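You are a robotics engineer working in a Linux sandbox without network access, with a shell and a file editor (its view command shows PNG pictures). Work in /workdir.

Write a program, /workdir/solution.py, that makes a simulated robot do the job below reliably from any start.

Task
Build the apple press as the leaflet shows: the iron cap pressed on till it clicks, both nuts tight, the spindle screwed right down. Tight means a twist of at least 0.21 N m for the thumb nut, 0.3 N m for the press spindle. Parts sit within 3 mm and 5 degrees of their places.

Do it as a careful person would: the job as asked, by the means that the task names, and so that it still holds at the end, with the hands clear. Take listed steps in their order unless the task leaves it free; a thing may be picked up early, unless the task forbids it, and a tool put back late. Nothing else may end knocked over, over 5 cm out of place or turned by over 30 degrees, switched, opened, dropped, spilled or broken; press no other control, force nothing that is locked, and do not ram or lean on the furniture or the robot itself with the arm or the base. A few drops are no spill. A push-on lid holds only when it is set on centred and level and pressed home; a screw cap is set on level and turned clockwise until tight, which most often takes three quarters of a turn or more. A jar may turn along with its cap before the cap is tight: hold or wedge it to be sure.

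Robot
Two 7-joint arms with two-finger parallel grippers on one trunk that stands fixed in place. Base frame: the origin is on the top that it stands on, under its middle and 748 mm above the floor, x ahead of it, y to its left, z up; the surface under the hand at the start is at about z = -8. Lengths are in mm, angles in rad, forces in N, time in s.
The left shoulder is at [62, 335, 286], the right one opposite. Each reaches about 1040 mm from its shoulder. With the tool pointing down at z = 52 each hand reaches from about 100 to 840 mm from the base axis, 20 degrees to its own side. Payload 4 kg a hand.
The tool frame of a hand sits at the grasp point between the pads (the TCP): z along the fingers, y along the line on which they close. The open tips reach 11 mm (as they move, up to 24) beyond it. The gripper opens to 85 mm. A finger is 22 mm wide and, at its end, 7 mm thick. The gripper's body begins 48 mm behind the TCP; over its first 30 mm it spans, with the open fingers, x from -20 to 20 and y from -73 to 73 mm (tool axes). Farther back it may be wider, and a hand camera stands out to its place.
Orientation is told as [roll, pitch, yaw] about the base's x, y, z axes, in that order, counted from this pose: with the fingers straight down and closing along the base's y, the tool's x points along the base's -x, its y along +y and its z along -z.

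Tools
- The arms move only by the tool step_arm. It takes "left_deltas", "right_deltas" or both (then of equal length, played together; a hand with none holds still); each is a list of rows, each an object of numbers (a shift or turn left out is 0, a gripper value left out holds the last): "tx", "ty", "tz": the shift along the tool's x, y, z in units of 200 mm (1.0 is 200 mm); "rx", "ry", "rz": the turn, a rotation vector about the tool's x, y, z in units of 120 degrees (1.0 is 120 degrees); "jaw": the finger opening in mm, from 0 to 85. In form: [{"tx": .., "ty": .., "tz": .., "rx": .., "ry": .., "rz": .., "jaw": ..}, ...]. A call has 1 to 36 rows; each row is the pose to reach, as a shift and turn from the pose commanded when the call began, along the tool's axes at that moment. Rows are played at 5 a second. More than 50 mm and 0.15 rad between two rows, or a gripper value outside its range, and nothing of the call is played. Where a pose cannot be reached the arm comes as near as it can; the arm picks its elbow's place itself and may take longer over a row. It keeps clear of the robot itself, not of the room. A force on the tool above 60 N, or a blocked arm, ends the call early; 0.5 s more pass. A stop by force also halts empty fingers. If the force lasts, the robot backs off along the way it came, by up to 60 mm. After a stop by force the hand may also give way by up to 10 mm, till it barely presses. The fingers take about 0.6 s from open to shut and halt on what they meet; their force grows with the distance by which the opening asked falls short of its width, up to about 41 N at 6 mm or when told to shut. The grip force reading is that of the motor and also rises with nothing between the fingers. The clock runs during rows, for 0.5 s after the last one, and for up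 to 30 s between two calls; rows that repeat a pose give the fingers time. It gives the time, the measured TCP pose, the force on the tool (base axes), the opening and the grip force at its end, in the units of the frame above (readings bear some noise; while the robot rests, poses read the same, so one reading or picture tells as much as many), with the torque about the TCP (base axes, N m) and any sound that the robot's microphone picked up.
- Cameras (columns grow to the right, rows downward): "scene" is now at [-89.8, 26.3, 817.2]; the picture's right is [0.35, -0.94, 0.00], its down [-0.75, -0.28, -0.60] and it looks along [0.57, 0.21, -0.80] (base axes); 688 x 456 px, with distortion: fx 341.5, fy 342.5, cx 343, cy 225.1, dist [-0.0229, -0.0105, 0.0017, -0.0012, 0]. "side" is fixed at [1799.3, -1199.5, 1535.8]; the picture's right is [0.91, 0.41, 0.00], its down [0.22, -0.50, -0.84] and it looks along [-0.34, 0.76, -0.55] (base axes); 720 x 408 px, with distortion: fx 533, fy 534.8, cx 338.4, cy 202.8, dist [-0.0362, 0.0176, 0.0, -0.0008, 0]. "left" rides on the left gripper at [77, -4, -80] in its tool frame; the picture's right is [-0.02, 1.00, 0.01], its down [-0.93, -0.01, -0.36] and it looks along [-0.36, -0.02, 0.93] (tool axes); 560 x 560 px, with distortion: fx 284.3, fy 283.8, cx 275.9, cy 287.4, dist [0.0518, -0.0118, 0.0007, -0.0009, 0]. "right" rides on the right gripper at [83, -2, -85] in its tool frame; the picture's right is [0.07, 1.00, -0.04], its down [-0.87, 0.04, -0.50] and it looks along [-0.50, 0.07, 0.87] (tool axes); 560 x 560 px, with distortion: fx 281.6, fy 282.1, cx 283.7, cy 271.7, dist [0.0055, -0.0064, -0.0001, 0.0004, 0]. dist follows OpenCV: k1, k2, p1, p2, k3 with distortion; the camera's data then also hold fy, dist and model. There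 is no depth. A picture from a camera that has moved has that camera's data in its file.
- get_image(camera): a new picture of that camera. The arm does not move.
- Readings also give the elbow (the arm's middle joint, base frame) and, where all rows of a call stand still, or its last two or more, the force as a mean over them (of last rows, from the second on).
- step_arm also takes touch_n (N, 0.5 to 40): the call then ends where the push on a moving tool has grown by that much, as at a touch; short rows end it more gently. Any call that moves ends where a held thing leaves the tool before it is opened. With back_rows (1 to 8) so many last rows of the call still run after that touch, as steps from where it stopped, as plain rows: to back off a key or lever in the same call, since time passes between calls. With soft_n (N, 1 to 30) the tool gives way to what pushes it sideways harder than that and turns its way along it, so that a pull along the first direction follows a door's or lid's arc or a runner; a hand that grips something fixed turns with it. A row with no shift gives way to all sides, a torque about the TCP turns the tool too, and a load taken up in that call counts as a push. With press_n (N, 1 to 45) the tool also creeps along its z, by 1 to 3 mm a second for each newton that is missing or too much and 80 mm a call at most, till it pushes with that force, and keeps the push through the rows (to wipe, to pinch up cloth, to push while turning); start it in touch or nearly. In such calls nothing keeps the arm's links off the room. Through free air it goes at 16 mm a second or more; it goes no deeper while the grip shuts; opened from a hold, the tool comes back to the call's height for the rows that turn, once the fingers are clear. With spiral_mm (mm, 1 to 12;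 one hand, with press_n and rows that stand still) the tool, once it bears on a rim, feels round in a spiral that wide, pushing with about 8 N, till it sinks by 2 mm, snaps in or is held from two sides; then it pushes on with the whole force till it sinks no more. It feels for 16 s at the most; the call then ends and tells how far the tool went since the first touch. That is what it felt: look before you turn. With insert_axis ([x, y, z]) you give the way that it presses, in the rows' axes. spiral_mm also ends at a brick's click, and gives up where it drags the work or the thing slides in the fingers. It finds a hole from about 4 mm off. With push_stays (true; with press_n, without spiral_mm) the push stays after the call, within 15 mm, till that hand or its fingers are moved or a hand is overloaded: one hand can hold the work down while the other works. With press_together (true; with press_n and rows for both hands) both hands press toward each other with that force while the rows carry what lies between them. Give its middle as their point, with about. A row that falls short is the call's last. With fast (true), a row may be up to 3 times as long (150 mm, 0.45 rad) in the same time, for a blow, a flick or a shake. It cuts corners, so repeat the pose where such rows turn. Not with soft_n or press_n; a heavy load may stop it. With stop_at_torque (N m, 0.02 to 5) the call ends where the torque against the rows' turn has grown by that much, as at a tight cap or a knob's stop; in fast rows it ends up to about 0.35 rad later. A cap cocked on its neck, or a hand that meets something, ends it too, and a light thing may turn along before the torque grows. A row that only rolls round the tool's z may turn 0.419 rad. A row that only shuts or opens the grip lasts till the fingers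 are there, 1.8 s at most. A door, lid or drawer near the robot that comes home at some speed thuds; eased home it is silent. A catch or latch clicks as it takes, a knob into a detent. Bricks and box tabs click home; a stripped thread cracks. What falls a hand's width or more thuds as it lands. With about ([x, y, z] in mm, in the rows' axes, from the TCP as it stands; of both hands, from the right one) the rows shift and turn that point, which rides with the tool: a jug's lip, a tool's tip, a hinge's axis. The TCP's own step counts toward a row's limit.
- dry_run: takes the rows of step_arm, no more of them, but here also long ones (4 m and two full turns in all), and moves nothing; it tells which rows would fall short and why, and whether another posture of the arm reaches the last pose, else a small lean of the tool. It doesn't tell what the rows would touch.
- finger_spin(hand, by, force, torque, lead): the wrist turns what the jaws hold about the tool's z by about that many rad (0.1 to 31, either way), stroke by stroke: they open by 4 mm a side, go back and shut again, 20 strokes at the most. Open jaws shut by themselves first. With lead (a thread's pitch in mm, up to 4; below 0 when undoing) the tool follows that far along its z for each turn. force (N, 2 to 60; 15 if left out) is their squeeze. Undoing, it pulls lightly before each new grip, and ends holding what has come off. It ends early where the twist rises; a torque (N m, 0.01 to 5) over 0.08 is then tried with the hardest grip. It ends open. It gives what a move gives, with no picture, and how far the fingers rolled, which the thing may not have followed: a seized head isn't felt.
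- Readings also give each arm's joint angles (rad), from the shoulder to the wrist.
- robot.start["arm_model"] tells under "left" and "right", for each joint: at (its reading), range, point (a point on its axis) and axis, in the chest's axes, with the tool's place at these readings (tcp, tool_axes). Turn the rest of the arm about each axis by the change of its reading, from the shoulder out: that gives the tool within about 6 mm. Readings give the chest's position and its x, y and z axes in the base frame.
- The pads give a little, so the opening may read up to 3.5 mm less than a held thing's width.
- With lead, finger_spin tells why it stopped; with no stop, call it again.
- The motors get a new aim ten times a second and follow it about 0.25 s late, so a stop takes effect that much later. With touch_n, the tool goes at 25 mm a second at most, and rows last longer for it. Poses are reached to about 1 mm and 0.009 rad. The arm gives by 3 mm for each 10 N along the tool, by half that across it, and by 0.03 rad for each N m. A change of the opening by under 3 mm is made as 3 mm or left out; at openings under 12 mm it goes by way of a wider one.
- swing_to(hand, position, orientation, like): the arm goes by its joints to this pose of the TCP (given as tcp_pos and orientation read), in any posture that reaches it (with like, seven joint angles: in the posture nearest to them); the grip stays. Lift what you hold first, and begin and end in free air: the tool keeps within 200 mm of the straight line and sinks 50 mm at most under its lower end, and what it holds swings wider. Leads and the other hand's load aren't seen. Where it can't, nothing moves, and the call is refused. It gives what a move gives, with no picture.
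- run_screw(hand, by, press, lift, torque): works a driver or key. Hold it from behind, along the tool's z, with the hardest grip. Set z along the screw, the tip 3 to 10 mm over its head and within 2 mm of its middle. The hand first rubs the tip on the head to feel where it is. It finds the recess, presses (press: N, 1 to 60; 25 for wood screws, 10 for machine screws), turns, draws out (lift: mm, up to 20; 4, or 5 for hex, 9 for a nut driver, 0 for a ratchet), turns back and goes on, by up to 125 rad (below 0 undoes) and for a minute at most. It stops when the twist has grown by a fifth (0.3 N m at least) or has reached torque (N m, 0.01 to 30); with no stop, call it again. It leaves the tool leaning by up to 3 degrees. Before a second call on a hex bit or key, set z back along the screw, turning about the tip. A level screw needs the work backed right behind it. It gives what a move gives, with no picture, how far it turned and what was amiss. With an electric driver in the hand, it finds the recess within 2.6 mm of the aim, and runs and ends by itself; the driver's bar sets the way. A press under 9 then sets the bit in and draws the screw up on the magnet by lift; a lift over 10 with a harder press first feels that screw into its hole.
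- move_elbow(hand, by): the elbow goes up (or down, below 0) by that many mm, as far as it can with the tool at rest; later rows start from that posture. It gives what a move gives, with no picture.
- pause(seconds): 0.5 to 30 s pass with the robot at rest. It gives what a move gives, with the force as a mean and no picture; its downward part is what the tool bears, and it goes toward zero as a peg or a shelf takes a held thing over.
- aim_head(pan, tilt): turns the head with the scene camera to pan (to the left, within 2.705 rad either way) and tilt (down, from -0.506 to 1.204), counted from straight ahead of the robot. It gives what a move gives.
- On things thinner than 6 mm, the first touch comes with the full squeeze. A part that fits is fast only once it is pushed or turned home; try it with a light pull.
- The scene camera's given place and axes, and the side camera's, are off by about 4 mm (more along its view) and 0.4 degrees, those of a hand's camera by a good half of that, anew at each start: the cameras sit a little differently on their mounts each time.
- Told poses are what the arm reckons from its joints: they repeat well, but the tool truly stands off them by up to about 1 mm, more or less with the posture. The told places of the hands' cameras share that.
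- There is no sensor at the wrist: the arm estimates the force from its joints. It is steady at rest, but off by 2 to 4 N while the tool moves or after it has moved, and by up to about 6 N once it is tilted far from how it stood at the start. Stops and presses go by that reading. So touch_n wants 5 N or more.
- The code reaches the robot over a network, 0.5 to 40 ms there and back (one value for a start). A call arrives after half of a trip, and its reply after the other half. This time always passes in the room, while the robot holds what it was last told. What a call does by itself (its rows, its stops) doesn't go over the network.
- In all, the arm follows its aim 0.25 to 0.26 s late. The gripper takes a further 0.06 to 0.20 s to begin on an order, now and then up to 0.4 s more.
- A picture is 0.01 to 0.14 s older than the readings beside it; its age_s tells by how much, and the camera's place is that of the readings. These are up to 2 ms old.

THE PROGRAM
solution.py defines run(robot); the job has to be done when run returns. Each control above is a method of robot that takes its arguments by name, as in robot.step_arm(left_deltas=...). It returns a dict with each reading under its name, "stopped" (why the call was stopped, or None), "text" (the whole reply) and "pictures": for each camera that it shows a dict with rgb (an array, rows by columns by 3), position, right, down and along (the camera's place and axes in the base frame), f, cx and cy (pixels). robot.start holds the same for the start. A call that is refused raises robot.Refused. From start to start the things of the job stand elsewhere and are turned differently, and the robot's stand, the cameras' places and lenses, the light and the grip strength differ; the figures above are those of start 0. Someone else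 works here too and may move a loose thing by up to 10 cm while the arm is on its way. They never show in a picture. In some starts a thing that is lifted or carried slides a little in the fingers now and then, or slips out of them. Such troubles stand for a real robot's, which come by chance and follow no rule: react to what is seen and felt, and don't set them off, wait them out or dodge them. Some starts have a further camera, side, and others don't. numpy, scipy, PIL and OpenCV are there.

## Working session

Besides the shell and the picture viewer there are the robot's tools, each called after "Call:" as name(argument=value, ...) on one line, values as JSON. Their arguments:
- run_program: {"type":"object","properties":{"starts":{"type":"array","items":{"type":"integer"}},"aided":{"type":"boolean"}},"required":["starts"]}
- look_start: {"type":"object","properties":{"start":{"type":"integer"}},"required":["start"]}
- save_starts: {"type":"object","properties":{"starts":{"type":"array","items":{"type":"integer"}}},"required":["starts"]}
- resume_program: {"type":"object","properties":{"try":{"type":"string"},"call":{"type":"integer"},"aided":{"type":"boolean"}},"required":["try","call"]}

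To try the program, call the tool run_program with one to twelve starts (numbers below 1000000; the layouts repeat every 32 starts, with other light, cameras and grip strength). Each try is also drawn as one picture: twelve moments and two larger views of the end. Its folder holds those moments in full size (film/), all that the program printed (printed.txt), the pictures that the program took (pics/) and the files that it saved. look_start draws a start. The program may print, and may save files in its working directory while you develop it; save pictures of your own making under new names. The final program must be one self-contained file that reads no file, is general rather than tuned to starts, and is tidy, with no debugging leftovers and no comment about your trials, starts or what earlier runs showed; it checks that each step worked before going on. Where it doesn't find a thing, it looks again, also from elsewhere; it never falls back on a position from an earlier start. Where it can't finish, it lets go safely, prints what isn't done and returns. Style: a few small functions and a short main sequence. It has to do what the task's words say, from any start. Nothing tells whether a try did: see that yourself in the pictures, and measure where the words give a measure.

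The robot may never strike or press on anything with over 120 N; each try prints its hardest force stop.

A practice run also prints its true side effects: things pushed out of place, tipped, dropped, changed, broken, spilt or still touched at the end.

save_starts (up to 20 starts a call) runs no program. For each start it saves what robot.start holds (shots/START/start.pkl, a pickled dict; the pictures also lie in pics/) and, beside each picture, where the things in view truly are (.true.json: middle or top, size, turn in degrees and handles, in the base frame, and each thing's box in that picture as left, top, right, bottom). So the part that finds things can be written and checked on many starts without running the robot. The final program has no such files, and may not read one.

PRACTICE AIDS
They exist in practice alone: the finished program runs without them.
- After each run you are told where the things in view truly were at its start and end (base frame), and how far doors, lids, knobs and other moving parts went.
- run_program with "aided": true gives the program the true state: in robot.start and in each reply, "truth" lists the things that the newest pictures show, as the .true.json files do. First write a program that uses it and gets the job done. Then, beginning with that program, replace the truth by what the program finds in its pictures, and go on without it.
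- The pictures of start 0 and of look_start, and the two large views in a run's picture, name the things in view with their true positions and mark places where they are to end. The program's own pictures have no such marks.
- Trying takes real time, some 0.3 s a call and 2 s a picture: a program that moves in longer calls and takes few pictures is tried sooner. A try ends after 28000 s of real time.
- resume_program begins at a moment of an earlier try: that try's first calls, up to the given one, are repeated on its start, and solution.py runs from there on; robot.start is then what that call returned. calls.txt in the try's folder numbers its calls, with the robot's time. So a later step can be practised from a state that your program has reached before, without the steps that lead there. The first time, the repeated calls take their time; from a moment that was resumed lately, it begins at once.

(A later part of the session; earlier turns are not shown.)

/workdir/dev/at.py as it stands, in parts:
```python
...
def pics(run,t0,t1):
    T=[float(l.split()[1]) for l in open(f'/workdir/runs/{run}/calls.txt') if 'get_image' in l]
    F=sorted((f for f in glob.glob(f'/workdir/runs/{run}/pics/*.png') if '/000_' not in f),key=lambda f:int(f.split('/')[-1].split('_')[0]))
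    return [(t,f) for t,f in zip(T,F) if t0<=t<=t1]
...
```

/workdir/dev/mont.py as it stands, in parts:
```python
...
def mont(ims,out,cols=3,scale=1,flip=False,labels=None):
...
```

Call:
run_program(starts=[96,97,98,99,123,124,125,126,127,132,133,134], aided=false)

```text
start 96: the program ran to its end; ended at 1369 s after 867 calls; force stops 0; side effects: none; picture: runs/033_start96/film.png
truly, at the start (base frame, mm): oak stave middle [570.0, -75.0, 59.0], turned 94.0 degrees; oak stave middle [566.0, -31.0, 59.0], turned -85.0 degrees; oak stave middle [562.0, 14.0, 59.0], turned -85.0 degrees; oak stave middle [558.0, 58.0, 59.0], turned -85.0 degrees; oak stave middle [531.0, 115.0, 59.0], turned 94.0 degrees; oak stave middle [469.0, -84.0, 59.0], turned -85.0 degrees; oak stave middle [443.0, -47.0, 59.0], turned 92.0 degrees; oak stave middle [460.0, 4.0, 59.0], turned -87.0 degrees; oak stave middle [456.0, 49.0, 59.0], turned -85.0 degrees; oak stave middle [452.0, 93.0, 59.0], turned -85.0 degrees; drain ring middle [574.0, 477.0, 8.0], turned -161.0 degrees; spout sieve middle [630.0, 398.0, 25.0], turned -84.0 degrees; basket hoop middle [420.0, 460.0, 12.0], turned 169.0 degrees; wooden plunger middle [318.0, 626.0, 60.0], turned 106.0 degrees; cross beam middle [621.0, -108.0, 14.0], turned -82.0 degrees; iron cap middle [609.0, 551.0, 11.0], turned -56.0 degrees
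truly, at the end (base frame, mm): oak stave middle [527.0, 268.0, 86.0], turned -86.0 degrees; oak stave middle [495.0, 215.0, 86.0], turned -157.0 degrees; oak stave middle [486.0, 314.0, 86.0], turned -13.0 degrees; oak stave middle [454.0, 311.0, 86.0], turned 23.0 degrees; oak stave middle [422.0, 258.0, 86.0], turned -85.0 degrees; oak stave middle [519.0, 236.0, 86.0], turned 59.0 degrees; oak stave middle [514.0, 298.0, 86.0], turned 131.0 degrees; oak stave middle [463.0, 212.0, 86.0], turned -13.0 degrees; oak stave middle [435.0, 229.0, 86.0], turned -49.0 degrees; oak stave middle [429.0, 291.0, 86.0], turned -121.0 degrees; drain ring middle [476.0, 262.0, 35.0], turned -160.0 degrees; basket hoop middle [474.0, 264.0, 137.0], turned 131.0 degrees; wooden plunger middle [475.0, 262.0, 96.0], turned 52.0 degrees; cross beam middle [475.0, 264.0, 183.0], turned -85.0 degrees; iron cap middle [475.0, 262.0, 151.0], turned -111.0 degrees; thumb nut middle [483.0, 170.0, 193.0], turned -109.0 degrees
The nut is tight at 0.42 N m.
The nut is tight at 0.46 N m.
The spindle is tight at 0.59 N m.
The press is built.

start 97: the program ran to its end; ended at 1379 s after 915 calls; force stops 0; side effects: none; picture: runs/033_start97/film.png
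truly, at the start (base frame, mm): oak stave middle [530.0, -80.0, 65.0], turned -90.0 degrees; oak stave middle [510.0, -49.0, 65.0], turned -90.0 degrees; oak stave middle [490.0, 1.0, 65.0], turned -100.0 degrees; oak stave middle [484.0, 46.0, 65.0], turned -89.0 degrees; oak stave middle [510.0, 86.0, 65.0], turned -90.0 degrees; oak stave middle [407.0, -94.0, 65.0], turned 92.0 degrees; oak stave middle [386.0, -38.0, 65.0], turned -91.0 degrees; oak stave middle [427.0, 10.0, 65.0], turned -91.0 degrees; oak stave middle [408.0, 41.0, 65.0], turned -90.0 degrees; oak stave middle [425.0, 93.0, 65.0], turned 84.0 degrees; drain ring middle [614.0, 593.0, 13.0], turned 115.0 degrees; spout sieve middle [619.0, 353.0, 30.0], turned -94.0 degrees; basket hoop middle [390.0, 442.0, 17.0], turned 36.0 degrees; wooden plunger middle [364.0, 596.0, 66.0], turned -49.0 degrees; cross beam middle [606.0, 8.0, 20.0], turned 85.0 degrees; iron cap middle [591.0, 488.0, 16.0], turned -147.0 degrees
truly, at the end (base frame, mm): oak stave middle [489.0, 221.0, 92.0], turned -126.0 degrees; oak stave middle [490.0, 283.0, 92.0], turned -54.0 degrees; oak stave middle [464.0, 302.0, 92.0], turned -18.0 degrees; oak stave middle [405.0, 221.0, 92.0], turned -54.0 degrees; oak stave middle [405.0, 283.0, 92.0], turned -126.0 degrees; oak stave middle [500.0, 252.0, 92.0], turned -90.0 degrees; oak stave middle [464.0, 202.0, 92.0], turned 18.0 degrees; oak stave middle [431.0, 202.0, 92.0], turned -18.0 degrees; oak stave middle [431.0, 302.0, 92.0], turned 18.0 degrees; oak stave middle [395.0, 252.0, 92.0], turned -90.0 degrees; drain ring middle [449.0, 252.0, 41.0], turned -28.0 degrees; spout sieve middle [533.0, 252.0, 58.0], turned -90.0 degrees; basket hoop middle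 [448.0, 253.0, 143.0], turned 18.0 degrees; wooden plunger middle [448.0, 252.0, 102.0], turned 57.0 degrees; cross beam middle [448.0, 252.0, 189.0], turned 90.0 degrees; iron cap middle [448.0, 252.0, 157.0], turned -145.0 degrees
The nut is tight at 0.45 N m.
The nut is tight at 0.42 N m.
The spindle is tight at 0.55 N m.
The press is built.

start 98: the program ran to its end; ended at 1544 s after 917 calls; force stops 0; side effects: none; picture: runs/033_start98/film.png
truly, at the start (base frame, mm): oak stave middle [761.0, -222.0, 60.0], turned -44.0 degrees; oak stave middle [742.0, -180.0, 60.0], turned -44.0 degrees; oak stave middle [711.0, -150.0, 60.0], turned -44.0 degrees; oak stave middle [673.0, -136.0, 60.0], turned -44.0 degrees; oak stave middle [647.0, -90.0, 60.0], turned -44.0 degrees; oak stave middle [690.0, -292.0, 60.0], turned -54.0 degrees; oak stave middle [673.0, -252.0, 60.0], turned -48.0 degrees; oak stave middle [642.0, -222.0, 60.0], turned -44.0 degrees; oak stave middle [610.0, -192.0, 60.0], turned -42.0 degrees; oak stave middle [578.0, -139.0, 60.0], turned -29.0 degrees; drain ring middle [338.0, 342.0, 10.0], turned -140.0 degrees; spout sieve middle [513.0, 164.0, 26.0], turned -44.0 degrees; basket hoop middle [236.0, 50.0, 14.0], turned 119.0 degrees; wooden plunger middle [147.0, 170.0, 61.0], turned 136.0 degrees; cross beam middle [789.0, -98.0, 16.0], turned -53.0 degrees; iron cap middle [392.0, 175.0, 13.0], turned 110.0 degrees
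truly, at the end (base frame, mm): oak stave middle [523.0, 15.0, 87.0], turned -44.0 degrees; oak stave middle [494.0, 29.0, 87.0], turned 172.0 degrees; oak stave middle [463.0, 23.0, 87.0], turned 28.0 degrees; oak stave middle [441.0, 0.0, 87.0], turned 64.0 degrees; oak stave middle [437.0, -31.0, 87.0], turned 100.0 degrees; oak stave middle [538.0, -13.0, 87.0], turned -81.0 degrees; oak stave middle [533.0, -44.0, 87.0], turned -116.0 degrees; oak stave middle [511.0, -67.0, 87.0], turned 28.0 degrees; oak stave middle [480.0, -73.0, 87.0], turned -8.0 degrees; oak stave middle [452.0, -59.0, 87.0], turned -44.0 degrees; drain ring middle [487.0, -21.0, 36.0], turned -105.0 degrees; spout sieve middle [546.0, 39.0, 53.0], turned 136.0 degrees; basket hoop middle [488.0, -21.0, 136.0], turned 64.0 degrees; wooden plunger middle [488.0, -21.0, 96.0], turned -116.0 degrees; cross beam middle [488.0, -22.0, 181.0], turned -44.0 degrees; iron cap middle [488.0, -21.0, 150.0], turned -94.0 degrees
Looking again, as the cap is no longer where it was.
The nut is tight at 0.46 N m.
The nut is tight at 0.39 N m.
The spindle is tight at 0.48 N m.
The press is built.

start 99: the program ran to its end; ended at 1453 s after 985 calls; force stops 0; side effects: none; picture: runs/033_start99/film.png
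truly, at the start (base frame, mm): oak stave middle [517.0, -150.0, 61.0], turned -86.0 degrees; oak stave middle [492.0, -114.0, 61.0], turned -71.0 degrees; oak stave middle [530.0, -52.0, 61.0], turned -91.0 degrees; oak stave middle [509.0, -17.0, 61.0], turned -86.0 degrees; oak stave middle [506.0, 27.0, 61.0], turned -86.0 degrees; oak stave middle [417.0, -156.0, 61.0], turned -86.0 degrees; oak stave middle [393.0, -99.0, 61.0], turned -72.0 degrees; oak stave middle [411.0, -68.0, 61.0], turned -86.0 degrees; oak stave middle [385.0, -23.0, 61.0], turned -78.0 degrees; oak stave middle [405.0, 20.0, 61.0], turned -86.0 degrees; drain ring middle [574.0, 401.0, 10.0], turned -49.0 degrees; spout sieve middle [580.0, 308.0, 27.0], turned -86.0 degrees; basket hoop middle [348.0, 432.0, 14.0], turned 118.0 degrees; wooden plunger middle [311.0, 607.0, 56.0], turned -123.0 degrees; cross beam middle [585.0, -139.0, 16.0], turned -108.0 degrees; iron cap middle [585.0, 521.0, 13.0], turned 48.0 degrees
truly, at the end (base frame, mm): oak stave middle [485.0, 190.0, 88.0], turned 94.0 degrees; oak stave middle [473.0, 221.0, 88.0], turned -51.0 degrees; oak stave middle [446.0, 237.0, 88.0], turned 166.0 degrees; oak stave middle [414.0, 236.0, 88.0], turned 21.0 degrees; oak stave middle [389.0, 215.0, 88.0], turned 57.0 degrees; oak stave middle [477.0, 160.0, 88.0], turned -122.0 degrees; oak stave middle [452.0, 139.0, 88.0], turned -159.0 degrees; oak stave middle [419.0, 137.0, 88.0], turned -15.0 degrees; oak stave middle [393.0, 155.0, 88.0], turned -51.0 degrees; oak stave middle [381.0, 184.0, 88.0], turned 93.0 degrees; drain ring middle [434.0, 187.0, 37.0], turned 22.0 degrees; spout sieve middle [518.0, 192.0, 54.0], turned -87.0 degrees; basket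 hoop middle [433.0, 187.0, 138.0], turned 156.0 degrees; wooden plunger middle [434.0, 187.0, 98.0], turned 114.0 degrees; cross beam middle [434.0, 188.0, 184.0], turned -87.0 degrees; iron cap middle [434.0, 187.0, 152.0], turned 48.0 degrees
The nut is tight at 0.27 N m.
The nut is tight at 0.39 N m.
The spindle is tight at 0.64 N m.
The press is built.

start 123: the program ran to its end; ended at 1723 s after 1027 calls; force stops 0; side effects: none; picture: runs/033_start123/film.png
truly, at the start (base frame, mm): oak stave middle [565.0, -157.0, 62.0], turned -85.0 degrees; oak stave middle [562.0, -112.0, 62.0], turned -82.0 degrees; oak stave middle [558.0, -67.0, 62.0], turned -85.0 degrees; oak stave middle [554.0, -23.0, 62.0], turned -85.0 degrees; oak stave middle [550.0, 22.0, 62.0], turned -85.0 degrees; oak stave middle [482.0, -163.0, 62.0], turned -70.0 degrees; oak stave middle [459.0, -121.0, 62.0], turned -85.0 degrees; oak stave middle [430.0, -78.0, 62.0], turned 93.0 degrees; oak stave middle [474.0, -11.0, 62.0], turned -69.0 degrees; oak stave middle [448.0, 14.0, 62.0], turned -85.0 degrees; drain ring middle [594.0, 397.0, 10.0], turned -86.0 degrees; spout sieve middle [607.0, 323.0, 27.0], turned -84.0 degrees; basket hoop middle [407.0, 405.0, 14.0], turned -26.0 degrees; wooden plunger middle [284.0, 549.0, 59.0], turned 112.0 degrees; cross beam middle [648.0, -82.0, 16.0], turned -72.0 degrees; iron cap middle [624.0, 531.0, 13.0], turned -142.0 degrees
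truly, at the end (base frame, mm): oak stave middle [525.0, 189.0, 89.0], turned 94.0 degrees; oak stave middle [512.0, 219.0, 89.0], turned -49.0 degrees; oak stave middle [460.0, 133.0, 89.0], turned 167.0 degrees; oak stave middle [452.0, 233.0, 89.0], turned -157.0 degrees; oak stave middle [427.0, 212.0, 89.0], turned 59.0 degrees; oak stave middle [518.0, 157.0, 89.0], turned -121.0 degrees; oak stave middle [492.0, 136.0, 89.0], turned -157.0 degrees; oak stave middle [484.0, 235.0, 89.0], turned 167.0 degrees; oak stave middle [432.0, 150.0, 89.0], turned -49.0 degrees; oak stave middle [419.0, 180.0, 89.0], turned 94.0 degrees; drain ring middle [473.0, 183.0, 37.0], turned -86.0 degrees; basket hoop middle [473.0, 184.0, 140.0], turned -26.0 degrees; wooden plunger middle [473.0, 185.0, 99.0], turned 154.0 degrees; cross beam middle [473.0, 185.0, 187.0], turned 95.0 degrees; iron cap middle [473.0, 185.0, 154.0], turned -161.0 degrees; thumb nut middle [464.0, 278.0, 196.0], turned -45.0 degrees
Looking again, as the beam is no longer where it was.
Looking again, as the beam cannot be gripped where it lies.
Looking again, as the beam slipped out of the fingers.
The nut is tight at 0.38 N m.
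The nut is tight at 0.43 N m.
The spindle is tight at 0.53 N m.
The press is built.

start 124: the program ran to its end; ended at 1660 s after 978 calls; force stops 0; side effects: none; picture: runs/033_start124/film.png
truly, at the start (base frame, mm): oak stave middle [555.0, -131.0, 64.0], turned -105.0 degrees; oak stave middle [576.0, -98.0, 64.0], turned -89.0 degrees; oak stave middle [577.0, -52.0, 64.0], turned -92.0 degrees; oak stave middle [578.0, -6.0, 64.0], turned -92.0 degrees; oak stave middle [580.0, 39.0, 64.0], turned -92.0 degrees; oak stave middle [470.0, -140.0, 64.0], turned -92.0 degrees; oak stave middle [471.0, -95.0, 64.0], turned -92.0 degrees; oak stave middle [445.0, -56.0, 64.0], turned -104.0 degrees; oak stave middle [455.0, -11.0, 64.0], turned -90.0 degrees; oak stave middle [475.0, 42.0, 64.0], turned -92.0 degrees; drain ring middle [628.0, 382.0, 11.0], turned 7.0 degrees; spout sieve middle [682.0, 320.0, 28.0], turned -92.0 degrees; basket hoop middle [475.0, 438.0, 15.0], turned 30.0 degrees; wooden plunger middle [376.0, 546.0, 61.0], turned 20.0 degrees; cross beam middle [669.0, -67.0, 17.0], turned -103.0 degrees; iron cap middle [686.0, 516.0, 14.0], turned 145.0 degrees
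truly, at the end (base frame, mm): oak stave middle [563.0, 178.0, 91.0], turned -128.0 degrees; oak stave middle [565.0, 240.0, 91.0], turned 125.0 degrees; oak stave middle [502.0, 160.0, 91.0], turned -20.0 degrees; oak stave middle [476.0, 180.0, 91.0], turned -56.0 degrees; oak stave middle [478.0, 243.0, 91.0], turned 52.0 degrees; oak stave middle [574.0, 209.0, 91.0], turned -92.0 degrees; oak stave middle [535.0, 159.0, 91.0], turned -164.0 degrees; oak stave middle [538.0, 261.0, 91.0], turned -20.0 degrees; oak stave middle [505.0, 261.0, 91.0], turned 16.0 degrees; oak stave middle [467.0, 212.0, 91.0], turned 88.0 degrees; drain ring middle [521.0, 209.0, 39.0], turned 7.0 degrees; spout sieve middle [607.0, 207.0, 56.0], turned 88.0 degrees; basket hoop middle [520.0, 210.0, 143.0], turned -20.0 degrees; wooden plunger middle [521.0, 210.0, 101.0], turned -94.0 degrees; cross beam middle [520.0, 210.0, 190.0], turned -92.0 degrees; iron cap middle [521.0, 210.0, 157.0], turned 124.0 degrees
Looking again, as the hoop slipped out of the fingers.
Looking again, as the plunger slipped out of the fingers.
Looking again, as the nut is no longer where it was.
The nut is tight at 0.47 N m.
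The nut is tight at 0.38 N m.
The spindle is tight at 0.45 N m.
The press is built.

start 125: the program ran to its end; ended at 1574 s after 926 calls; force stops 0; side effects: none; picture: runs/033_start125/film.png
truly, at the start (base frame, mm): oak stave middle [770.0, -252.0, 66.0], turned -50.0 degrees; oak stave middle [745.0, -192.0, 66.0], turned -61.0 degrees; oak stave middle [711.0, -182.0, 66.0], turned -50.0 degrees; oak stave middle [671.0, -170.0, 66.0], turned -49.0 degrees; oak stave middle [639.0, -132.0, 66.0], turned -45.0 degrees; oak stave middle [667.0, -331.0, 66.0], turned -51.0 degrees; oak stave middle [660.0, -284.0, 66.0], turned 132.0 degrees; oak stave middle [630.0, -249.0, 66.0], turned -50.0 degrees; oak stave middle [583.0, -226.0, 66.0], turned -59.0 degrees; oak stave middle [554.0, -192.0, 66.0], turned -66.0 degrees; drain ring middle [473.0, 262.0, 13.0], turned 159.0 degrees; spout sieve middle [524.0, 161.0, 31.0], turned -66.0 degrees; basket hoop middle [329.0, 102.0, 17.0], turned -40.0 degrees; wooden plunger middle [176.0, 274.0, 62.0], turned -167.0 degrees; cross beam middle [799.0, -178.0, 20.0], turned 126.0 degrees; iron cap middle [422.0, 337.0, 16.0], turned -151.0 degrees
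truly, at the end (base frame, mm): oak stave middle [534.0, 12.0, 94.0], turned -51.0 degrees; oak stave middle [537.0, -51.0, 94.0], turned -122.0 degrees; oak stave middle [472.0, 28.0, 94.0], turned -158.0 degrees; oak stave middle [446.0, 6.0, 94.0], turned -122.0 degrees; oak stave middle [438.0, -26.0, 94.0], turned 94.0 degrees; oak stave middle [546.0, -19.0, 94.0], turned -86.0 degrees; oak stave middle [506.0, 30.0, 94.0], turned -15.0 degrees; oak stave middle [512.0, -72.0, 94.0], turned -158.0 degrees; oak stave middle [479.0, -75.0, 94.0], turned -14.0 degrees; oak stave middle [451.0, -57.0, 94.0], turned 130.0 degrees; drain ring middle [492.0, -24.0, 41.0], turned -147.0 degrees; spout sieve middle [560.0, 34.0, 59.0], turned -50.0 degrees; basket hoop middle [491.0, -22.0, 146.0], turned 136.0 degrees; wooden plunger middle [493.0, -21.0, 104.0], turned 14.0 degrees; cross beam middle [492.0, -23.0, 194.0], turned 130.0 degrees; iron cap middle [493.0, -21.0, 160.0], turned -79.0 degrees
Looking again, as the fingers missed the nut.
The nut is tight at 0.32 N m.
The nut is tight at 0.34 N m.
The spindle is tight at 0.48 N m.
The press is built.

start 126: the program ran to its end; ended at 1404 s after 942 calls; force stops 0; side effects: none; picture: runs/033_start126/film.png
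truly, at the start (base frame, mm): oak stave middle [608.0, -257.0, 65.0], turned 89.0 degrees; oak stave middle [607.0, -211.0, 65.0], turned -88.0 degrees; oak stave middle [583.0, -167.0, 65.0], turned -81.0 degrees; oak stave middle [582.0, -110.0, 65.0], turned -87.0 degrees; oak stave middle [603.0, -75.0, 65.0], turned -88.0 degrees; oak stave middle [505.0, -260.0, 65.0], turned -91.0 degrees; oak stave middle [503.0, -215.0, 65.0], turned -88.0 degrees; oak stave middle [502.0, -169.0, 65.0], turned -86.0 degrees; oak stave middle [500.0, -124.0, 65.0], turned -88.0 degrees; oak stave middle [476.0, -86.0, 65.0], turned -101.0 degrees; drain ring middle [674.0, 293.0, 13.0], turned -109.0 degrees; spout sieve middle [676.0, 209.0, 30.0], turned -86.0 degrees; basket hoop middle [544.0, 295.0, 17.0], turned 125.0 degrees; wooden plunger middle [407.0, 368.0, 66.0], turned -11.0 degrees; cross beam middle [681.0, -187.0, 19.0], turned 114.0 degrees; iron cap middle [708.0, 398.0, 16.0], turned 58.0 degrees
truly, at the end (base frame, mm): oak stave middle [587.0, 92.0, 93.0], turned 91.0 degrees; oak stave middle [576.0, 123.0, 93.0], turned 127.0 degrees; oak stave middle [549.0, 142.0, 93.0], turned -17.0 degrees; oak stave middle [491.0, 59.0, 93.0], turned -53.0 degrees; oak stave middle [480.0, 89.0, 93.0], turned -88.0 degrees; oak stave middle [578.0, 60.0, 93.0], turned 55.0 degrees; oak stave middle [551.0, 41.0, 93.0], turned -161.0 degrees; oak stave middle [519.0, 40.0, 93.0], turned 164.0 degrees; oak stave middle [516.0, 141.0, 93.0], turned 20.0 degrees; oak stave middle [490.0, 122.0, 93.0], turned -125.0 degrees; drain ring middle [534.0, 90.0, 41.0], turned -56.0 degrees; spout sieve middle [621.0, 93.0, 58.0], turned 91.0 degrees; basket hoop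 middle [534.0, 91.0, 144.0], turned -74.0 degrees; wooden plunger middle [535.0, 90.0, 103.0], turned -101.0 degrees; cross beam middle [534.0, 91.0, 191.0], turned 92.0 degrees; iron cap middle [535.0, 90.0, 158.0], turned 148.0 degrees
The nut is tight at 0.29 N m.
The nut is tight at 0.31 N m.
The spindle is tight at 0.54 N m.
The press is built.

start 127: the program ran to its end; ended at 1672 s after 1042 calls; force stops 0; side effects: none; picture: runs/033_start127/film.png
truly, at the start (base frame, mm): oak stave middle [581.0, -179.0, 57.0], turned -100.0 degrees; oak stave middle [568.0, -137.0, 57.0], turned -95.0 degrees; oak stave middle [552.0, -96.0, 57.0], turned -105.0 degrees; oak stave middle [575.0, -50.0, 57.0], turned -95.0 degrees; oak stave middle [579.0, -6.0, 57.0], turned -95.0 degrees; oak stave middle [446.0, -191.0, 57.0], turned -90.0 degrees; oak stave middle [468.0, -129.0, 57.0], turned -95.0 degrees; oak stave middle [472.0, -85.0, 57.0], turned -95.0 degrees; oak stave middle [475.0, -41.0, 57.0], turned -95.0 degrees; oak stave middle [479.0, 3.0, 57.0], turned -95.0 degrees; drain ring middle [673.0, 338.0, 6.0], turned -169.0 degrees; spout sieve middle [667.0, 263.0, 23.0], turned -102.0 degrees; basket hoop middle [519.0, 348.0, 10.0], turned 107.0 degrees; wooden plunger middle [436.0, 552.0, 58.0], turned -88.0 degrees; cross beam middle [656.0, -186.0, 13.0], turned -60.0 degrees; iron cap middle [716.0, 469.0, 9.0], turned 105.0 degrees
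truly, at the end (base frame, mm): oak stave middle [570.0, 129.0, 84.0], turned 49.0 degrees; oak stave middle [575.0, 188.0, 84.0], turned -59.0 degrees; oak stave middle [551.0, 209.0, 84.0], turned -23.0 degrees; oak stave middle [520.0, 212.0, 84.0], turned -167.0 degrees; oak stave middle [492.0, 196.0, 84.0], turned -131.0 degrees; oak stave middle [582.0, 158.0, 84.0], turned -95.0 degrees; oak stave middle [543.0, 112.0, 84.0], turned -167.0 degrees; oak stave middle [511.0, 115.0, 84.0], turned -23.0 degrees; oak stave middle [487.0, 136.0, 84.0], turned -59.0 degrees; oak stave middle [480.0, 167.0, 84.0], turned 85.0 degrees; drain ring middle [531.0, 161.0, 33.0], turned 65.0 degrees; spout sieve middle [615.0, 155.0, 50.0], turned -95.0 degrees; basket hoop middle [529.0, 161.0, 134.0], turned 50.0 degrees; wooden plunger middle [532.0, 162.0, 94.0], turned -142.0 degrees; cross beam middle [531.0, 163.0, 179.0], turned 85.0 degrees; iron cap middle [532.0, 162.0, 147.0], turned 16.0 degrees
The nut is tight at 0.31 N m.
The nut is tight at 0.40 N m.
Looking again, as the spindle has not taken the thread.
The spindle is tight at 0.53 N m.
The press is built.

start 132: the program ran to its end; ended at 1778 s after 932 calls; force stops 0; side effects: none; picture: runs/033_start132/film.png
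truly, at the start (base frame, mm): oak stave middle [557.0, -236.0, 66.0], turned -93.0 degrees; oak stave middle [534.0, -185.0, 66.0], turned 93.0 degrees; oak stave middle [542.0, -133.0, 66.0], turned -85.0 degrees; oak stave middle [579.0, -94.0, 66.0], turned -93.0 degrees; oak stave middle [543.0, -67.0, 66.0], turned -95.0 degrees; oak stave middle [430.0, -219.0, 66.0], turned -111.0 degrees; oak stave middle [440.0, -178.0, 66.0], turned -83.0 degrees; oak stave middle [459.0, -143.0, 66.0], turned -93.0 degrees; oak stave middle [461.0, -98.0, 66.0], turned -93.0 degrees; oak stave middle [444.0, -57.0, 66.0], turned -103.0 degrees; drain ring middle [614.0, 323.0, 15.0], turned -56.0 degrees; spout sieve middle [655.0, 212.0, 32.0], turned -96.0 degrees; basket hoop middle [474.0, 305.0, 19.0], turned -167.0 degrees; wooden plunger middle [449.0, 533.0, 62.0], turned -23.0 degrees; cross beam middle [679.0, -194.0, 21.0], turned -69.0 degrees; iron cap middle [710.0, 383.0, 18.0], turned 77.0 degrees
truly, at the end (base frame, mm): oak stave middle [561.0, 107.0, 94.0], turned 88.0 degrees; oak stave middle [522.0, 59.0, 94.0], turned 15.0 degrees; oak stave middle [490.0, 61.0, 94.0], turned -21.0 degrees; oak stave middle [495.0, 160.0, 94.0], turned -165.0 degrees; oak stave middle [468.0, 142.0, 94.0], turned 51.0 degrees; oak stave middle [550.0, 77.0, 94.0], turned 51.0 degrees; oak stave middle [552.0, 139.0, 94.0], turned -57.0 degrees; oak stave middle [528.0, 159.0, 94.0], turned 159.0 degrees; oak stave middle [465.0, 82.0, 94.0], turned -57.0 degrees; oak stave middle [456.0, 112.0, 94.0], turned 87.0 degrees; drain ring middle [510.0, 111.0, 42.0], turned -2.0 degrees; spout sieve middle [594.0, 106.0, 59.0], turned 87.0 degrees; basket hoop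 middle [508.0, 110.0, 144.0], turned 138.0 degrees; wooden plunger middle [510.0, 109.0, 103.0], turned -24.0 degrees; cross beam middle [508.0, 110.0, 190.0], turned -93.0 degrees; iron cap middle [510.0, 109.0, 158.0], turned -176.0 degrees
Looking again, as the cap slipped out of the fingers.
The nut is tight at 0.49 N m.
The nut is tight at 0.42 N m.
The spindle is tight at 0.56 N m.
The press is built.

start 133: the program ran to its end; ended at 2139 s after 1531 calls; force stops 0; side effects: none; picture: runs/033_start133/film.png
truly, at the start (base frame, mm): oak stave middle [732.0, -265.0, 58.0], turned -56.0 degrees; oak stave middle [720.0, -222.0, 58.0], turned -50.0 degrees; oak stave middle [692.0, -189.0, 58.0], turned -50.0 degrees; oak stave middle [664.0, -156.0, 58.0], turned -50.0 degrees; oak stave middle [621.0, -142.0, 58.0], turned -43.0 degrees; oak stave middle [684.0, -291.0, 58.0], turned -37.0 degrees; oak stave middle [640.0, -306.0, 58.0], turned 134.0 degrees; oak stave middle [597.0, -263.0, 58.0], turned -65.0 degrees; oak stave middle [572.0, -227.0, 58.0], turned -55.0 degrees; oak stave middle [562.0, -187.0, 58.0], turned -50.0 degrees; drain ring middle [419.0, 205.0, 9.0], turned 20.0 degrees; spout sieve middle [523.0, 113.0, 25.0], turned -63.0 degrees; basket hoop middle [287.0, 81.0, 12.0], turned -94.0 degrees; wooden plunger middle [181.0, 216.0, 56.0], turned -20.0 degrees; cross beam middle [820.0, -222.0, 15.0], turned 121.0 degrees; iron cap middle [439.0, 281.0, 11.0], turned -81.0 degrees
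truly, at the end (base frame, mm): oak stave middle [525.0, -9.0, 84.0], turned 130.0 degrees; oak stave middle [529.0, -69.0, 84.0], turned -122.0 degrees; oak stave middle [468.0, 5.0, 84.0], turned 21.0 degrees; oak stave middle [444.0, -15.0, 84.0], turned -122.0 degrees; oak stave middle [436.0, -45.0, 84.0], turned 94.0 degrees; oak stave middle [537.0, -38.0, 84.0], turned -86.0 degrees; oak stave middle [499.0, 7.0, 84.0], turned -14.0 degrees; oak stave middle [505.0, -89.0, 84.0], turned -158.0 degrees; oak stave middle [474.0, -91.0, 84.0], turned 166.0 degrees; oak stave middle [448.0, -74.0, 84.0], turned -50.0 degrees; drain ring middle [485.0, -41.0, 35.0], turned 91.0 degrees; spout sieve middle [550.0, 11.0, 51.0], turned -50.0 degrees; basket hoop middle [487.0, -42.0, 133.0], turned 16.0 degrees; wooden plunger middle [487.0, -42.0, 94.0], turned 125.0 degrees; cross beam middle [486.0, -41.0, 177.0], turned -50.0 degrees; iron cap middle [487.0, -42.0, 146.0], turned -45.0 degrees
Looking again, as the beam does not sit in its place.
The nut is tight at 0.41 N m.
The nut is tight at 0.39 N m.
Looking again, as the spindle cannot be gripped where it lies.
The spindle is tight at 0.54 N m.
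The press is built.

start 134: the program ran to its end; ended at 2187 s after 1247 calls; force stops 0; side effects: none; picture: runs/033_start134/film.png
truly, at the start (base frame, mm): oak stave middle [590.0, -253.0, 62.0], turned -86.0 degrees; oak stave middle [569.0, -212.0, 62.0], turned -80.0 degrees; oak stave middle [588.0, -165.0, 62.0], turned -89.0 degrees; oak stave middle [567.0, -109.0, 62.0], turned -75.0 degrees; oak stave middle [587.0, -77.0, 62.0], turned -89.0 degrees; oak stave middle [489.0, -255.0, 62.0], turned -89.0 degrees; oak stave middle [488.0, -211.0, 62.0], turned -89.0 degrees; oak stave middle [488.0, -167.0, 62.0], turned -89.0 degrees; oak stave middle [504.0, -123.0, 62.0], turned 89.0 degrees; oak stave middle [508.0, -63.0, 62.0], turned -76.0 degrees; drain ring middle [640.0, 271.0, 11.0], turned -21.0 degrees; spout sieve middle [656.0, 189.0, 28.0], turned -92.0 degrees; basket hoop middle [386.0, 281.0, 15.0], turned -13.0 degrees; wooden plunger middle [425.0, 455.0, 63.0], turned 132.0 degrees; cross beam middle [665.0, -229.0, 18.0], turned -86.0 degrees; iron cap middle [705.0, 311.0, 14.0], turned -131.0 degrees
truly, at the end (base frame, mm): oak stave middle [574.0, 86.0, 89.0], turned 91.0 degrees; oak stave middle [564.0, 116.0, 89.0], turned 127.0 degrees; oak stave middle [538.0, 134.0, 89.0], turned -18.0 degrees; oak stave middle [480.0, 55.0, 89.0], turned -54.0 degrees; oak stave middle [480.0, 115.0, 89.0], turned 55.0 degrees; oak stave middle [564.0, 55.0, 89.0], turned 55.0 degrees; oak stave middle [539.0, 37.0, 89.0], turned -161.0 degrees; oak stave middle [507.0, 36.0, 89.0], turned -17.0 degrees; oak stave middle [505.0, 134.0, 89.0], turned -161.0 degrees; oak stave middle [470.0,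 85.0, 89.0], turned -89.0 degrees; drain ring middle [522.0, 83.0, 38.0], turned 15.0 degrees; spout sieve middle [607.0, 86.0, 55.0], turned -89.0 degrees; basket hoop middle [522.0, 86.0, 139.0], turned 25.0 degrees; wooden plunger middle [523.0, 85.0, 99.0], turned 95.0 degrees; cross beam middle [522.0, 85.0, 184.0], turned -89.0 degrees; iron cap middle [523.0, 85.0, 152.0], turned -6.0 degrees
Looking again, as the sieve slipped out of the fingers.
Looking again, as the sieve slipped out of the fingers.
The nut is tight at 0.35 N m.
The nut is tight at 0.35 N m.
Looking again, as the press is no longer where it was.
Looking again, as the press is no longer where it was.
Looking again, as the press is no longer where it was.
Looking again, as the press is no longer where it was.
Not done: spindle (the press is no longer where it was).
```

View /workdir/runs/033_start134/film.png

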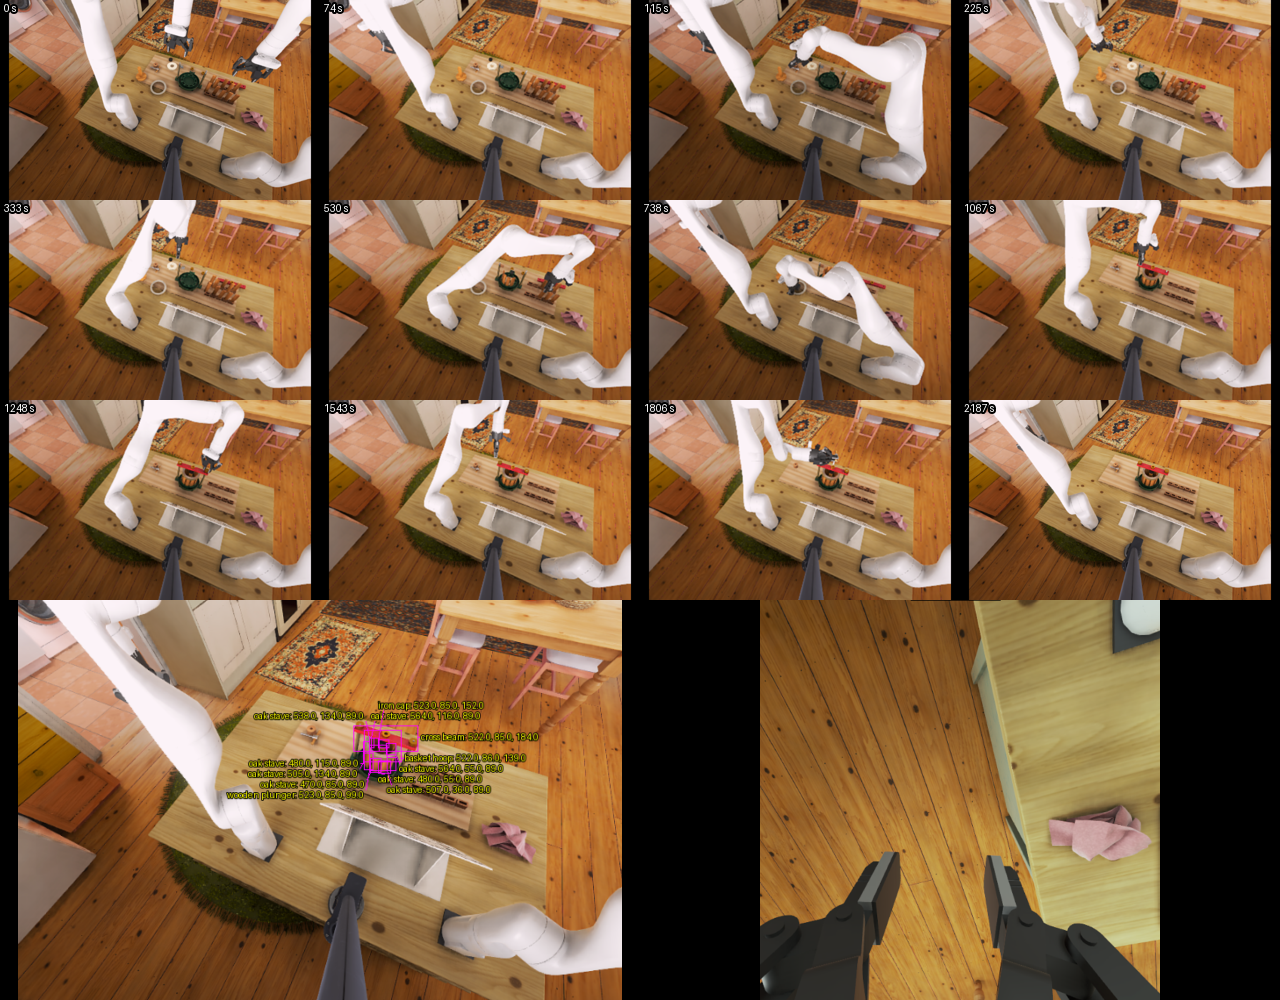

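```bash
cd /workdir; ls runs/033_start134/pics | grep png | tail -90 | tr '\n' ' '; ls runs/033_start134/film; cat dev/at.py dev/mont.py; grep -n get_image runs/033_start134/calls.txt | tail -85 | awk '{print $2}' | tr '\n' ' '
```

```text
168_left.png 171_left.png 174_left.png 179_left.png 185_left.png 188_left.png 192_left.png 196_left.png 204_left.png 212_left.png 214_left.png 221_left.png 228_left.png 230_left.png 237_left.png 244_left.png 246_left.png 254_left.png 263_left.png 265_left.png 271_left.png 278_left.png 281_left.png 287_left.png 294_left.png 296_left.png 303_left.png 310_left.png 315_right.png 321_right.png 328_right.png 330_right.png 337_right.png 345_right.png 347_right.png 355_right.png 362_right.png 365_right.png 372_right.png 380_right.png 383_right.png 390_right.png 398_right.png 400_right.png 407_right.png 414_right.png 418_left.png 425_left.png 433_left.png 435_left.png 441_left.png 457_left.png 462_right.png 468_right.png 476_right.png 481_left.png 487_left.png 495_left.png 521_left.png 522_left.png 532_left.png 543_left.png 551_left.png 558_left.png 591_left.png 652_left.png 720_left.png 722_left.png 728_left.png 736_left.png 762_left.png 763_left.png 773_left.png 783_left.png 791_left.png 799_left.png 837_left.png 901_left.png 942_left.png 944_left.png 946_left.png 949_left.png 951_left.png 961_left.png 969_left.png 976_left.png 982_left.png 991_left.png 995_left.png 998_left.png 00_0s.png
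01_74s.png
02_115s.png
03_225s.png
04_333s.png
05_530s.png
06_738s.png
07_1067s.png
08_1248s.png
09_1543s.png
10_1806s.png
11_2187s.png
# at.py RUN t0 t1 [x0,y0,x1,y1] [scale] [cols]: the pictures taken between two times -> view/a.png
import sys,glob,cv2
sys.path.insert(0,'/workdir/dev')
from mont import mont
def pics(run,t0,t1):
    T=[float(l.split()[1]) for l in open(f'/workdir/runs/{run}/calls.txt') if 'get_image' in l]
    F=sorted((f for f in glob.glob(f'/workdir/runs/{run}/pics/*.png') if '/000_' not in f),key=lambda f:int(f.split('/')[-1].split('_')[0]))
    return [(t,f) for t,f in zip(T,F) if t0<=t<=t1]
if __name__=='__main__':
    a=sys.argv[1:]+[None]*3; P=pics(a[0],float(a[1]),float(a[2])); x0,y0,x1,y1=map(int,(a[3] or '0,0,560,560').split(','))
    mont([cv2.imread(f)[y0:y1,x0:x1] for t,f in P],'/workdir/view/a.png',int(a[5] or 4),float(a[4] or .7),labels=[f"{t} {f.split('/')[-1]}" for t,f in P])
import sys,cv2,numpy as np
def mont(ims,out,cols=3,scale=1,flip=False,labels=None):
    L=[]
    for i,im in enumerate(ims):
        lab=labels[i] if labels else None
        if isinstance(im,str):
            lab=lab or '/'.join(im.split('/')[-3::2]); im=cv2.imread(im)
        if flip: im=im[::-1,::-1]
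        im=cv2.resize(im,None,fx=scale,fy=scale,interpolation=cv2.INTER_CUBIC if scale>1 else cv2.INTER_AREA)
        if lab:
            cv2.putText(im,lab,(4,14),0,.45,(0,0,0),3); cv2.putText(im,lab,(4,14),0,.45,(255,255,255),1)
        L.append(im)
    h=max(i.shape[0] for i in L); w=max(i.shape[1] for i in L)
    cols=min(cols,len(L))
    W=np.zeros((h*((len(L)+cols-1)//cols),w*cols,3),np.uint8)
    for k,i in enumerate(L): W[k//cols*h:k//cols*h+i.shape[0],k%cols*w:k%cols*w+i.shape[1]]=i
    cv2.imwrite(out,W)
if __name__=='__main__':
    mont(sys.argv[5:],sys.argv[1],int(sys.argv[2]),float(sys.argv[3]),sys.argv[4]=='1')
1187.6 1208.8 1230.7 1250.0 1269.6 1306.8 1360.6 1397.0 1404.5 1407.9 1415.1 1422.8 1437.3 1459.5 1481.8 1491.1 1505.1 1520.1 1522.3 1527.6 1543.2 1556.2 1560.9 1563.5 1570.8 1573.2 1579.3 1600.6 1604.5 1612.1 1623.9 1642.4 1663.3 1676.9 1691.5 1693.6 1699.0 1714.5 1723.7 1728.6 1731.1 1739.8 1742.1 1748.2 1764.4 1768.4 1774.5 1786.0 1805.7 1827.8 1847.5 1861.1 1875.7 1877.8 1883.0 1897.3 1910.0 1915.0 1917.5 1924.7 1927.0 1933.3 1956.9 1960.8 1968.3 1980.5 1999.2 2020.2 2033.8 2048.3 2050.5 2055.7 2071.7 2082.0 2085.0 2087.4 2091.2 2093.5 2097.1 2112.9 2116.9 2123.1 2135.2 2153.6 2173.4 
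```

```bash
cd /workdir/dev; python3 - <<'EOF'
from at import *
P=[p for t in (1404.5,1459.5,1481.8,1491.1,1505.1,1520.1,1522.3,1527.6,1543.2,1691.5,1693.6,1699.0) for p in pics('033_start134',t-.05,t+.05)]
mont([cv2.imread(f) for t,f in P],'/workdir/view/a.png',4,.7,labels=[f"{t} {f.split('/')[-1]}" for t,f in P])
EOF
```

```text
(no output)
```

View /workdir/view/a.png

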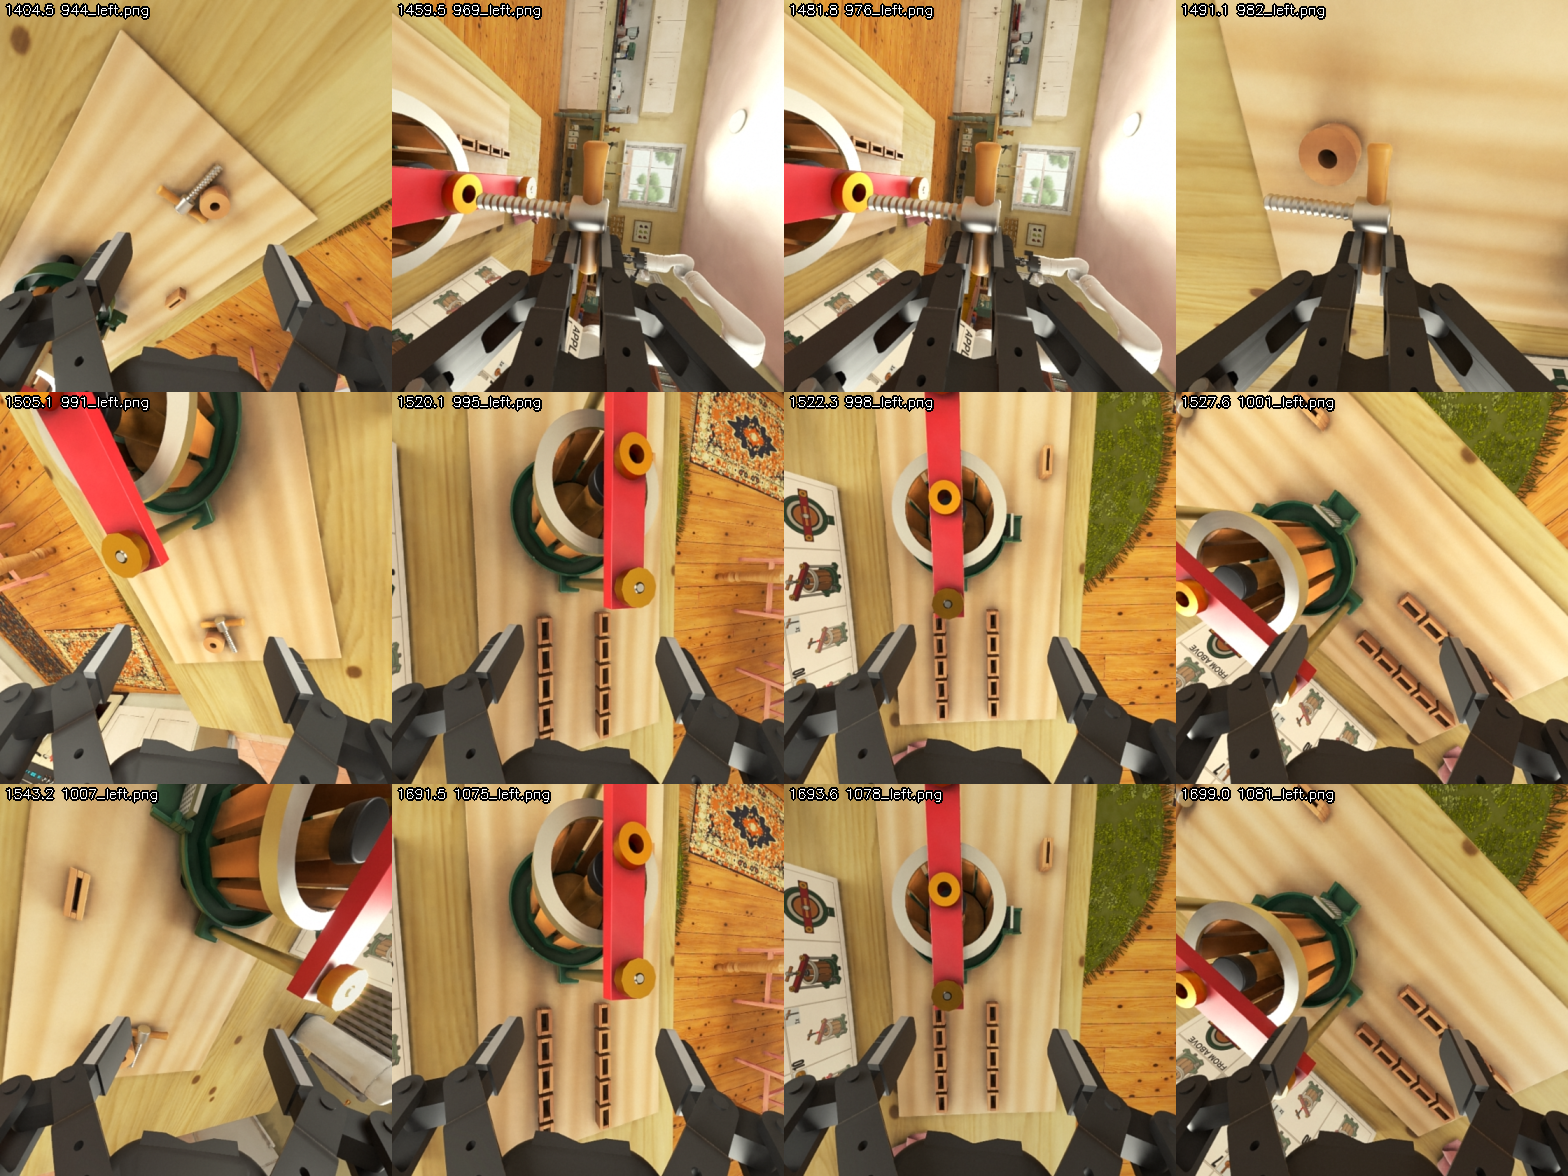

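```bash
cd /workdir/dev; cat S.py; cat truth.py | head -30; cat ../runs/033_start134/pics/969_left.json; ls ../runs/033_start134/pics | grep png | sort -n | head -30 | tr '\n' ' '; awk '$2>1437 && $2<1492' ../runs/033_start134/calls.txt | tr '\n' ';'
```

```text
import glob,sys,time,pickle
sys.path.insert(0,'/workdir/dev')
for _f in sorted(glob.glob('/workdir/src/*.py')): exec(compile(open(_f).read(),_f,'exec'))
from geo import load
from mont import mont
from truth import truth,start
np.set_printoptions(suppress=True,linewidth=170,precision=2)
def overlay(view,shapes,size=300,blockers=None,pad=10,full=False):
    E=np.vstack([view.edges_of(s,blockers) for s in shapes]); uv=view.pixels(E[:,:3])
    if full or not len(uv): lo=np.zeros(2); k=size/view.size.max()
    else: lo=uv.min(0)-pad; k=size/(uv.max(0)+pad-lo).max()
    im=cv2.warpAffine(np.clip(view.image[:,:,::-1],0,255).astype(np.uint8),np.array([[k,0,-k*lo[0]],[0,k,-k*lo[1]]]),(size,size),flags=cv2.INTER_CUBIC)
    for a in np.round((uv-lo)*k).astype(int):
        if k>1.5: cv2.circle(im,tuple(a),1,(255,0,0),-1)
        else: im[min(a[1],size-1),min(a[0],size-1)]=(255,60,0)
    return im
del run
exec(open('/workdir/dev/hooks.py').read())
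def unpack(d):
    v=View(d['picture']); v.pose=d['pose']; v.hand=d['hand'] and Shape(**d['hand']); return v
class FakeRobot:
    def __init__(s,n): s.start=start(n%32)
def bench_of(run):
    n=int(run.rstrip('/').split('start')[-1]); d=pickle.load(open(f'/workdir/runs/{run}/survey.pkl','rb'))
    b=Bench(FakeRobot(n)); b.press,b.size,b.views=d['press'],d['size'],[unpack(v) for v in d['views']]; b.n=n
    b.board=d.get('board',b.press); b.saved=d.get('parts')
    return b
import json
from PIL import Image
def pic(run,n):
    f=glob.glob(f'/workdir/runs/{run}/pics/{int(n):03d}_*.png')[0]
    d=json.load(open(f[:-3]+'json')); d['rgb']=np.array(Image.open(f).convert('RGB'))
    return View(d,pickle.load(open(f'/workdir/runs/{run}/survey.pkl','rb'))['errors']['right' in f])
import json,glob,pickle
def truth(s):
    out={}
    for f in glob.glob(f'/workdir/shots/{s}/pics/*.true.json'):
        for t in json.load(open(f))['things']:
            out[(t['name'],tuple(t.get('centre',t.get('top'))))]={k:v for k,v in t.items() if k!='box'}
    return list(out.values())
def start(s): return pickle.load(open(f'/workdir/shots/{s}/start.pkl','rb'))
if __name__=='__main__':
    import sys
    for s in map(int,sys.argv[1:]):
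        d=start(s)
        print('==',s,d['left_tcp_pos'],d['right_tcp_pos'],d['head pan, tilt'],list(d['pictures']))
        for t in truth(s):
            print('  ',*t.values())
{"position": [533.6, 206.2, 286.4], "right": [0.0939, -0.1383, 0.9859], "down": [-0.9923, 0.0675, 0.1039], "along": [-0.0809, -0.9881, -0.1308], "f": 269.5, "cx": 272.0, "cy": 282.0, "fy": 269.8, "dist": [0.0577, -0.0246, 0.0003, 0.0003, 0], "model": "radial", "age_s": 0.044}000_left.png 000_right.png 000_scene.png 000_side.png 009_left.png 012_left.png 017_left.png 020_left.png 022_left.png 025_left.png 027_left.png 038_right.png 040_right.png 044_right.png 048_right.png 050_right.png 053_right.png 055_right.png 059_right.png 061_right.png 063_right.png 066_right.png 076_left.png 089_left.png 093_left.png 096_left.png 100_left.png 104_left.png 108_left.png 113_left.png 906 1437.3 s step_arm;907 1437.3 s get_image;908 1438.4 s step_arm;909 1439.1 s step_arm;910 1439.8 s step_arm;911 1441.3 s step_arm;912 1458.4 s step_arm;913 1459.5 s step_arm;914 1459.5 s get_image;915 1460.6 s step_arm;916 1461.3 s step_arm;917 1462.1 s step_arm;918 1463.6 s step_arm;919 1480.7 s step_arm;920 1481.8 s step_arm;921 1481.8 s get_image;922 1484.5 s step_arm;923 1485.6 s step_arm;924 1486.9 s step_arm;925 1488.2 s step_arm;926 1491.1 s step_arm;927 1491.1 s get_image;
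```

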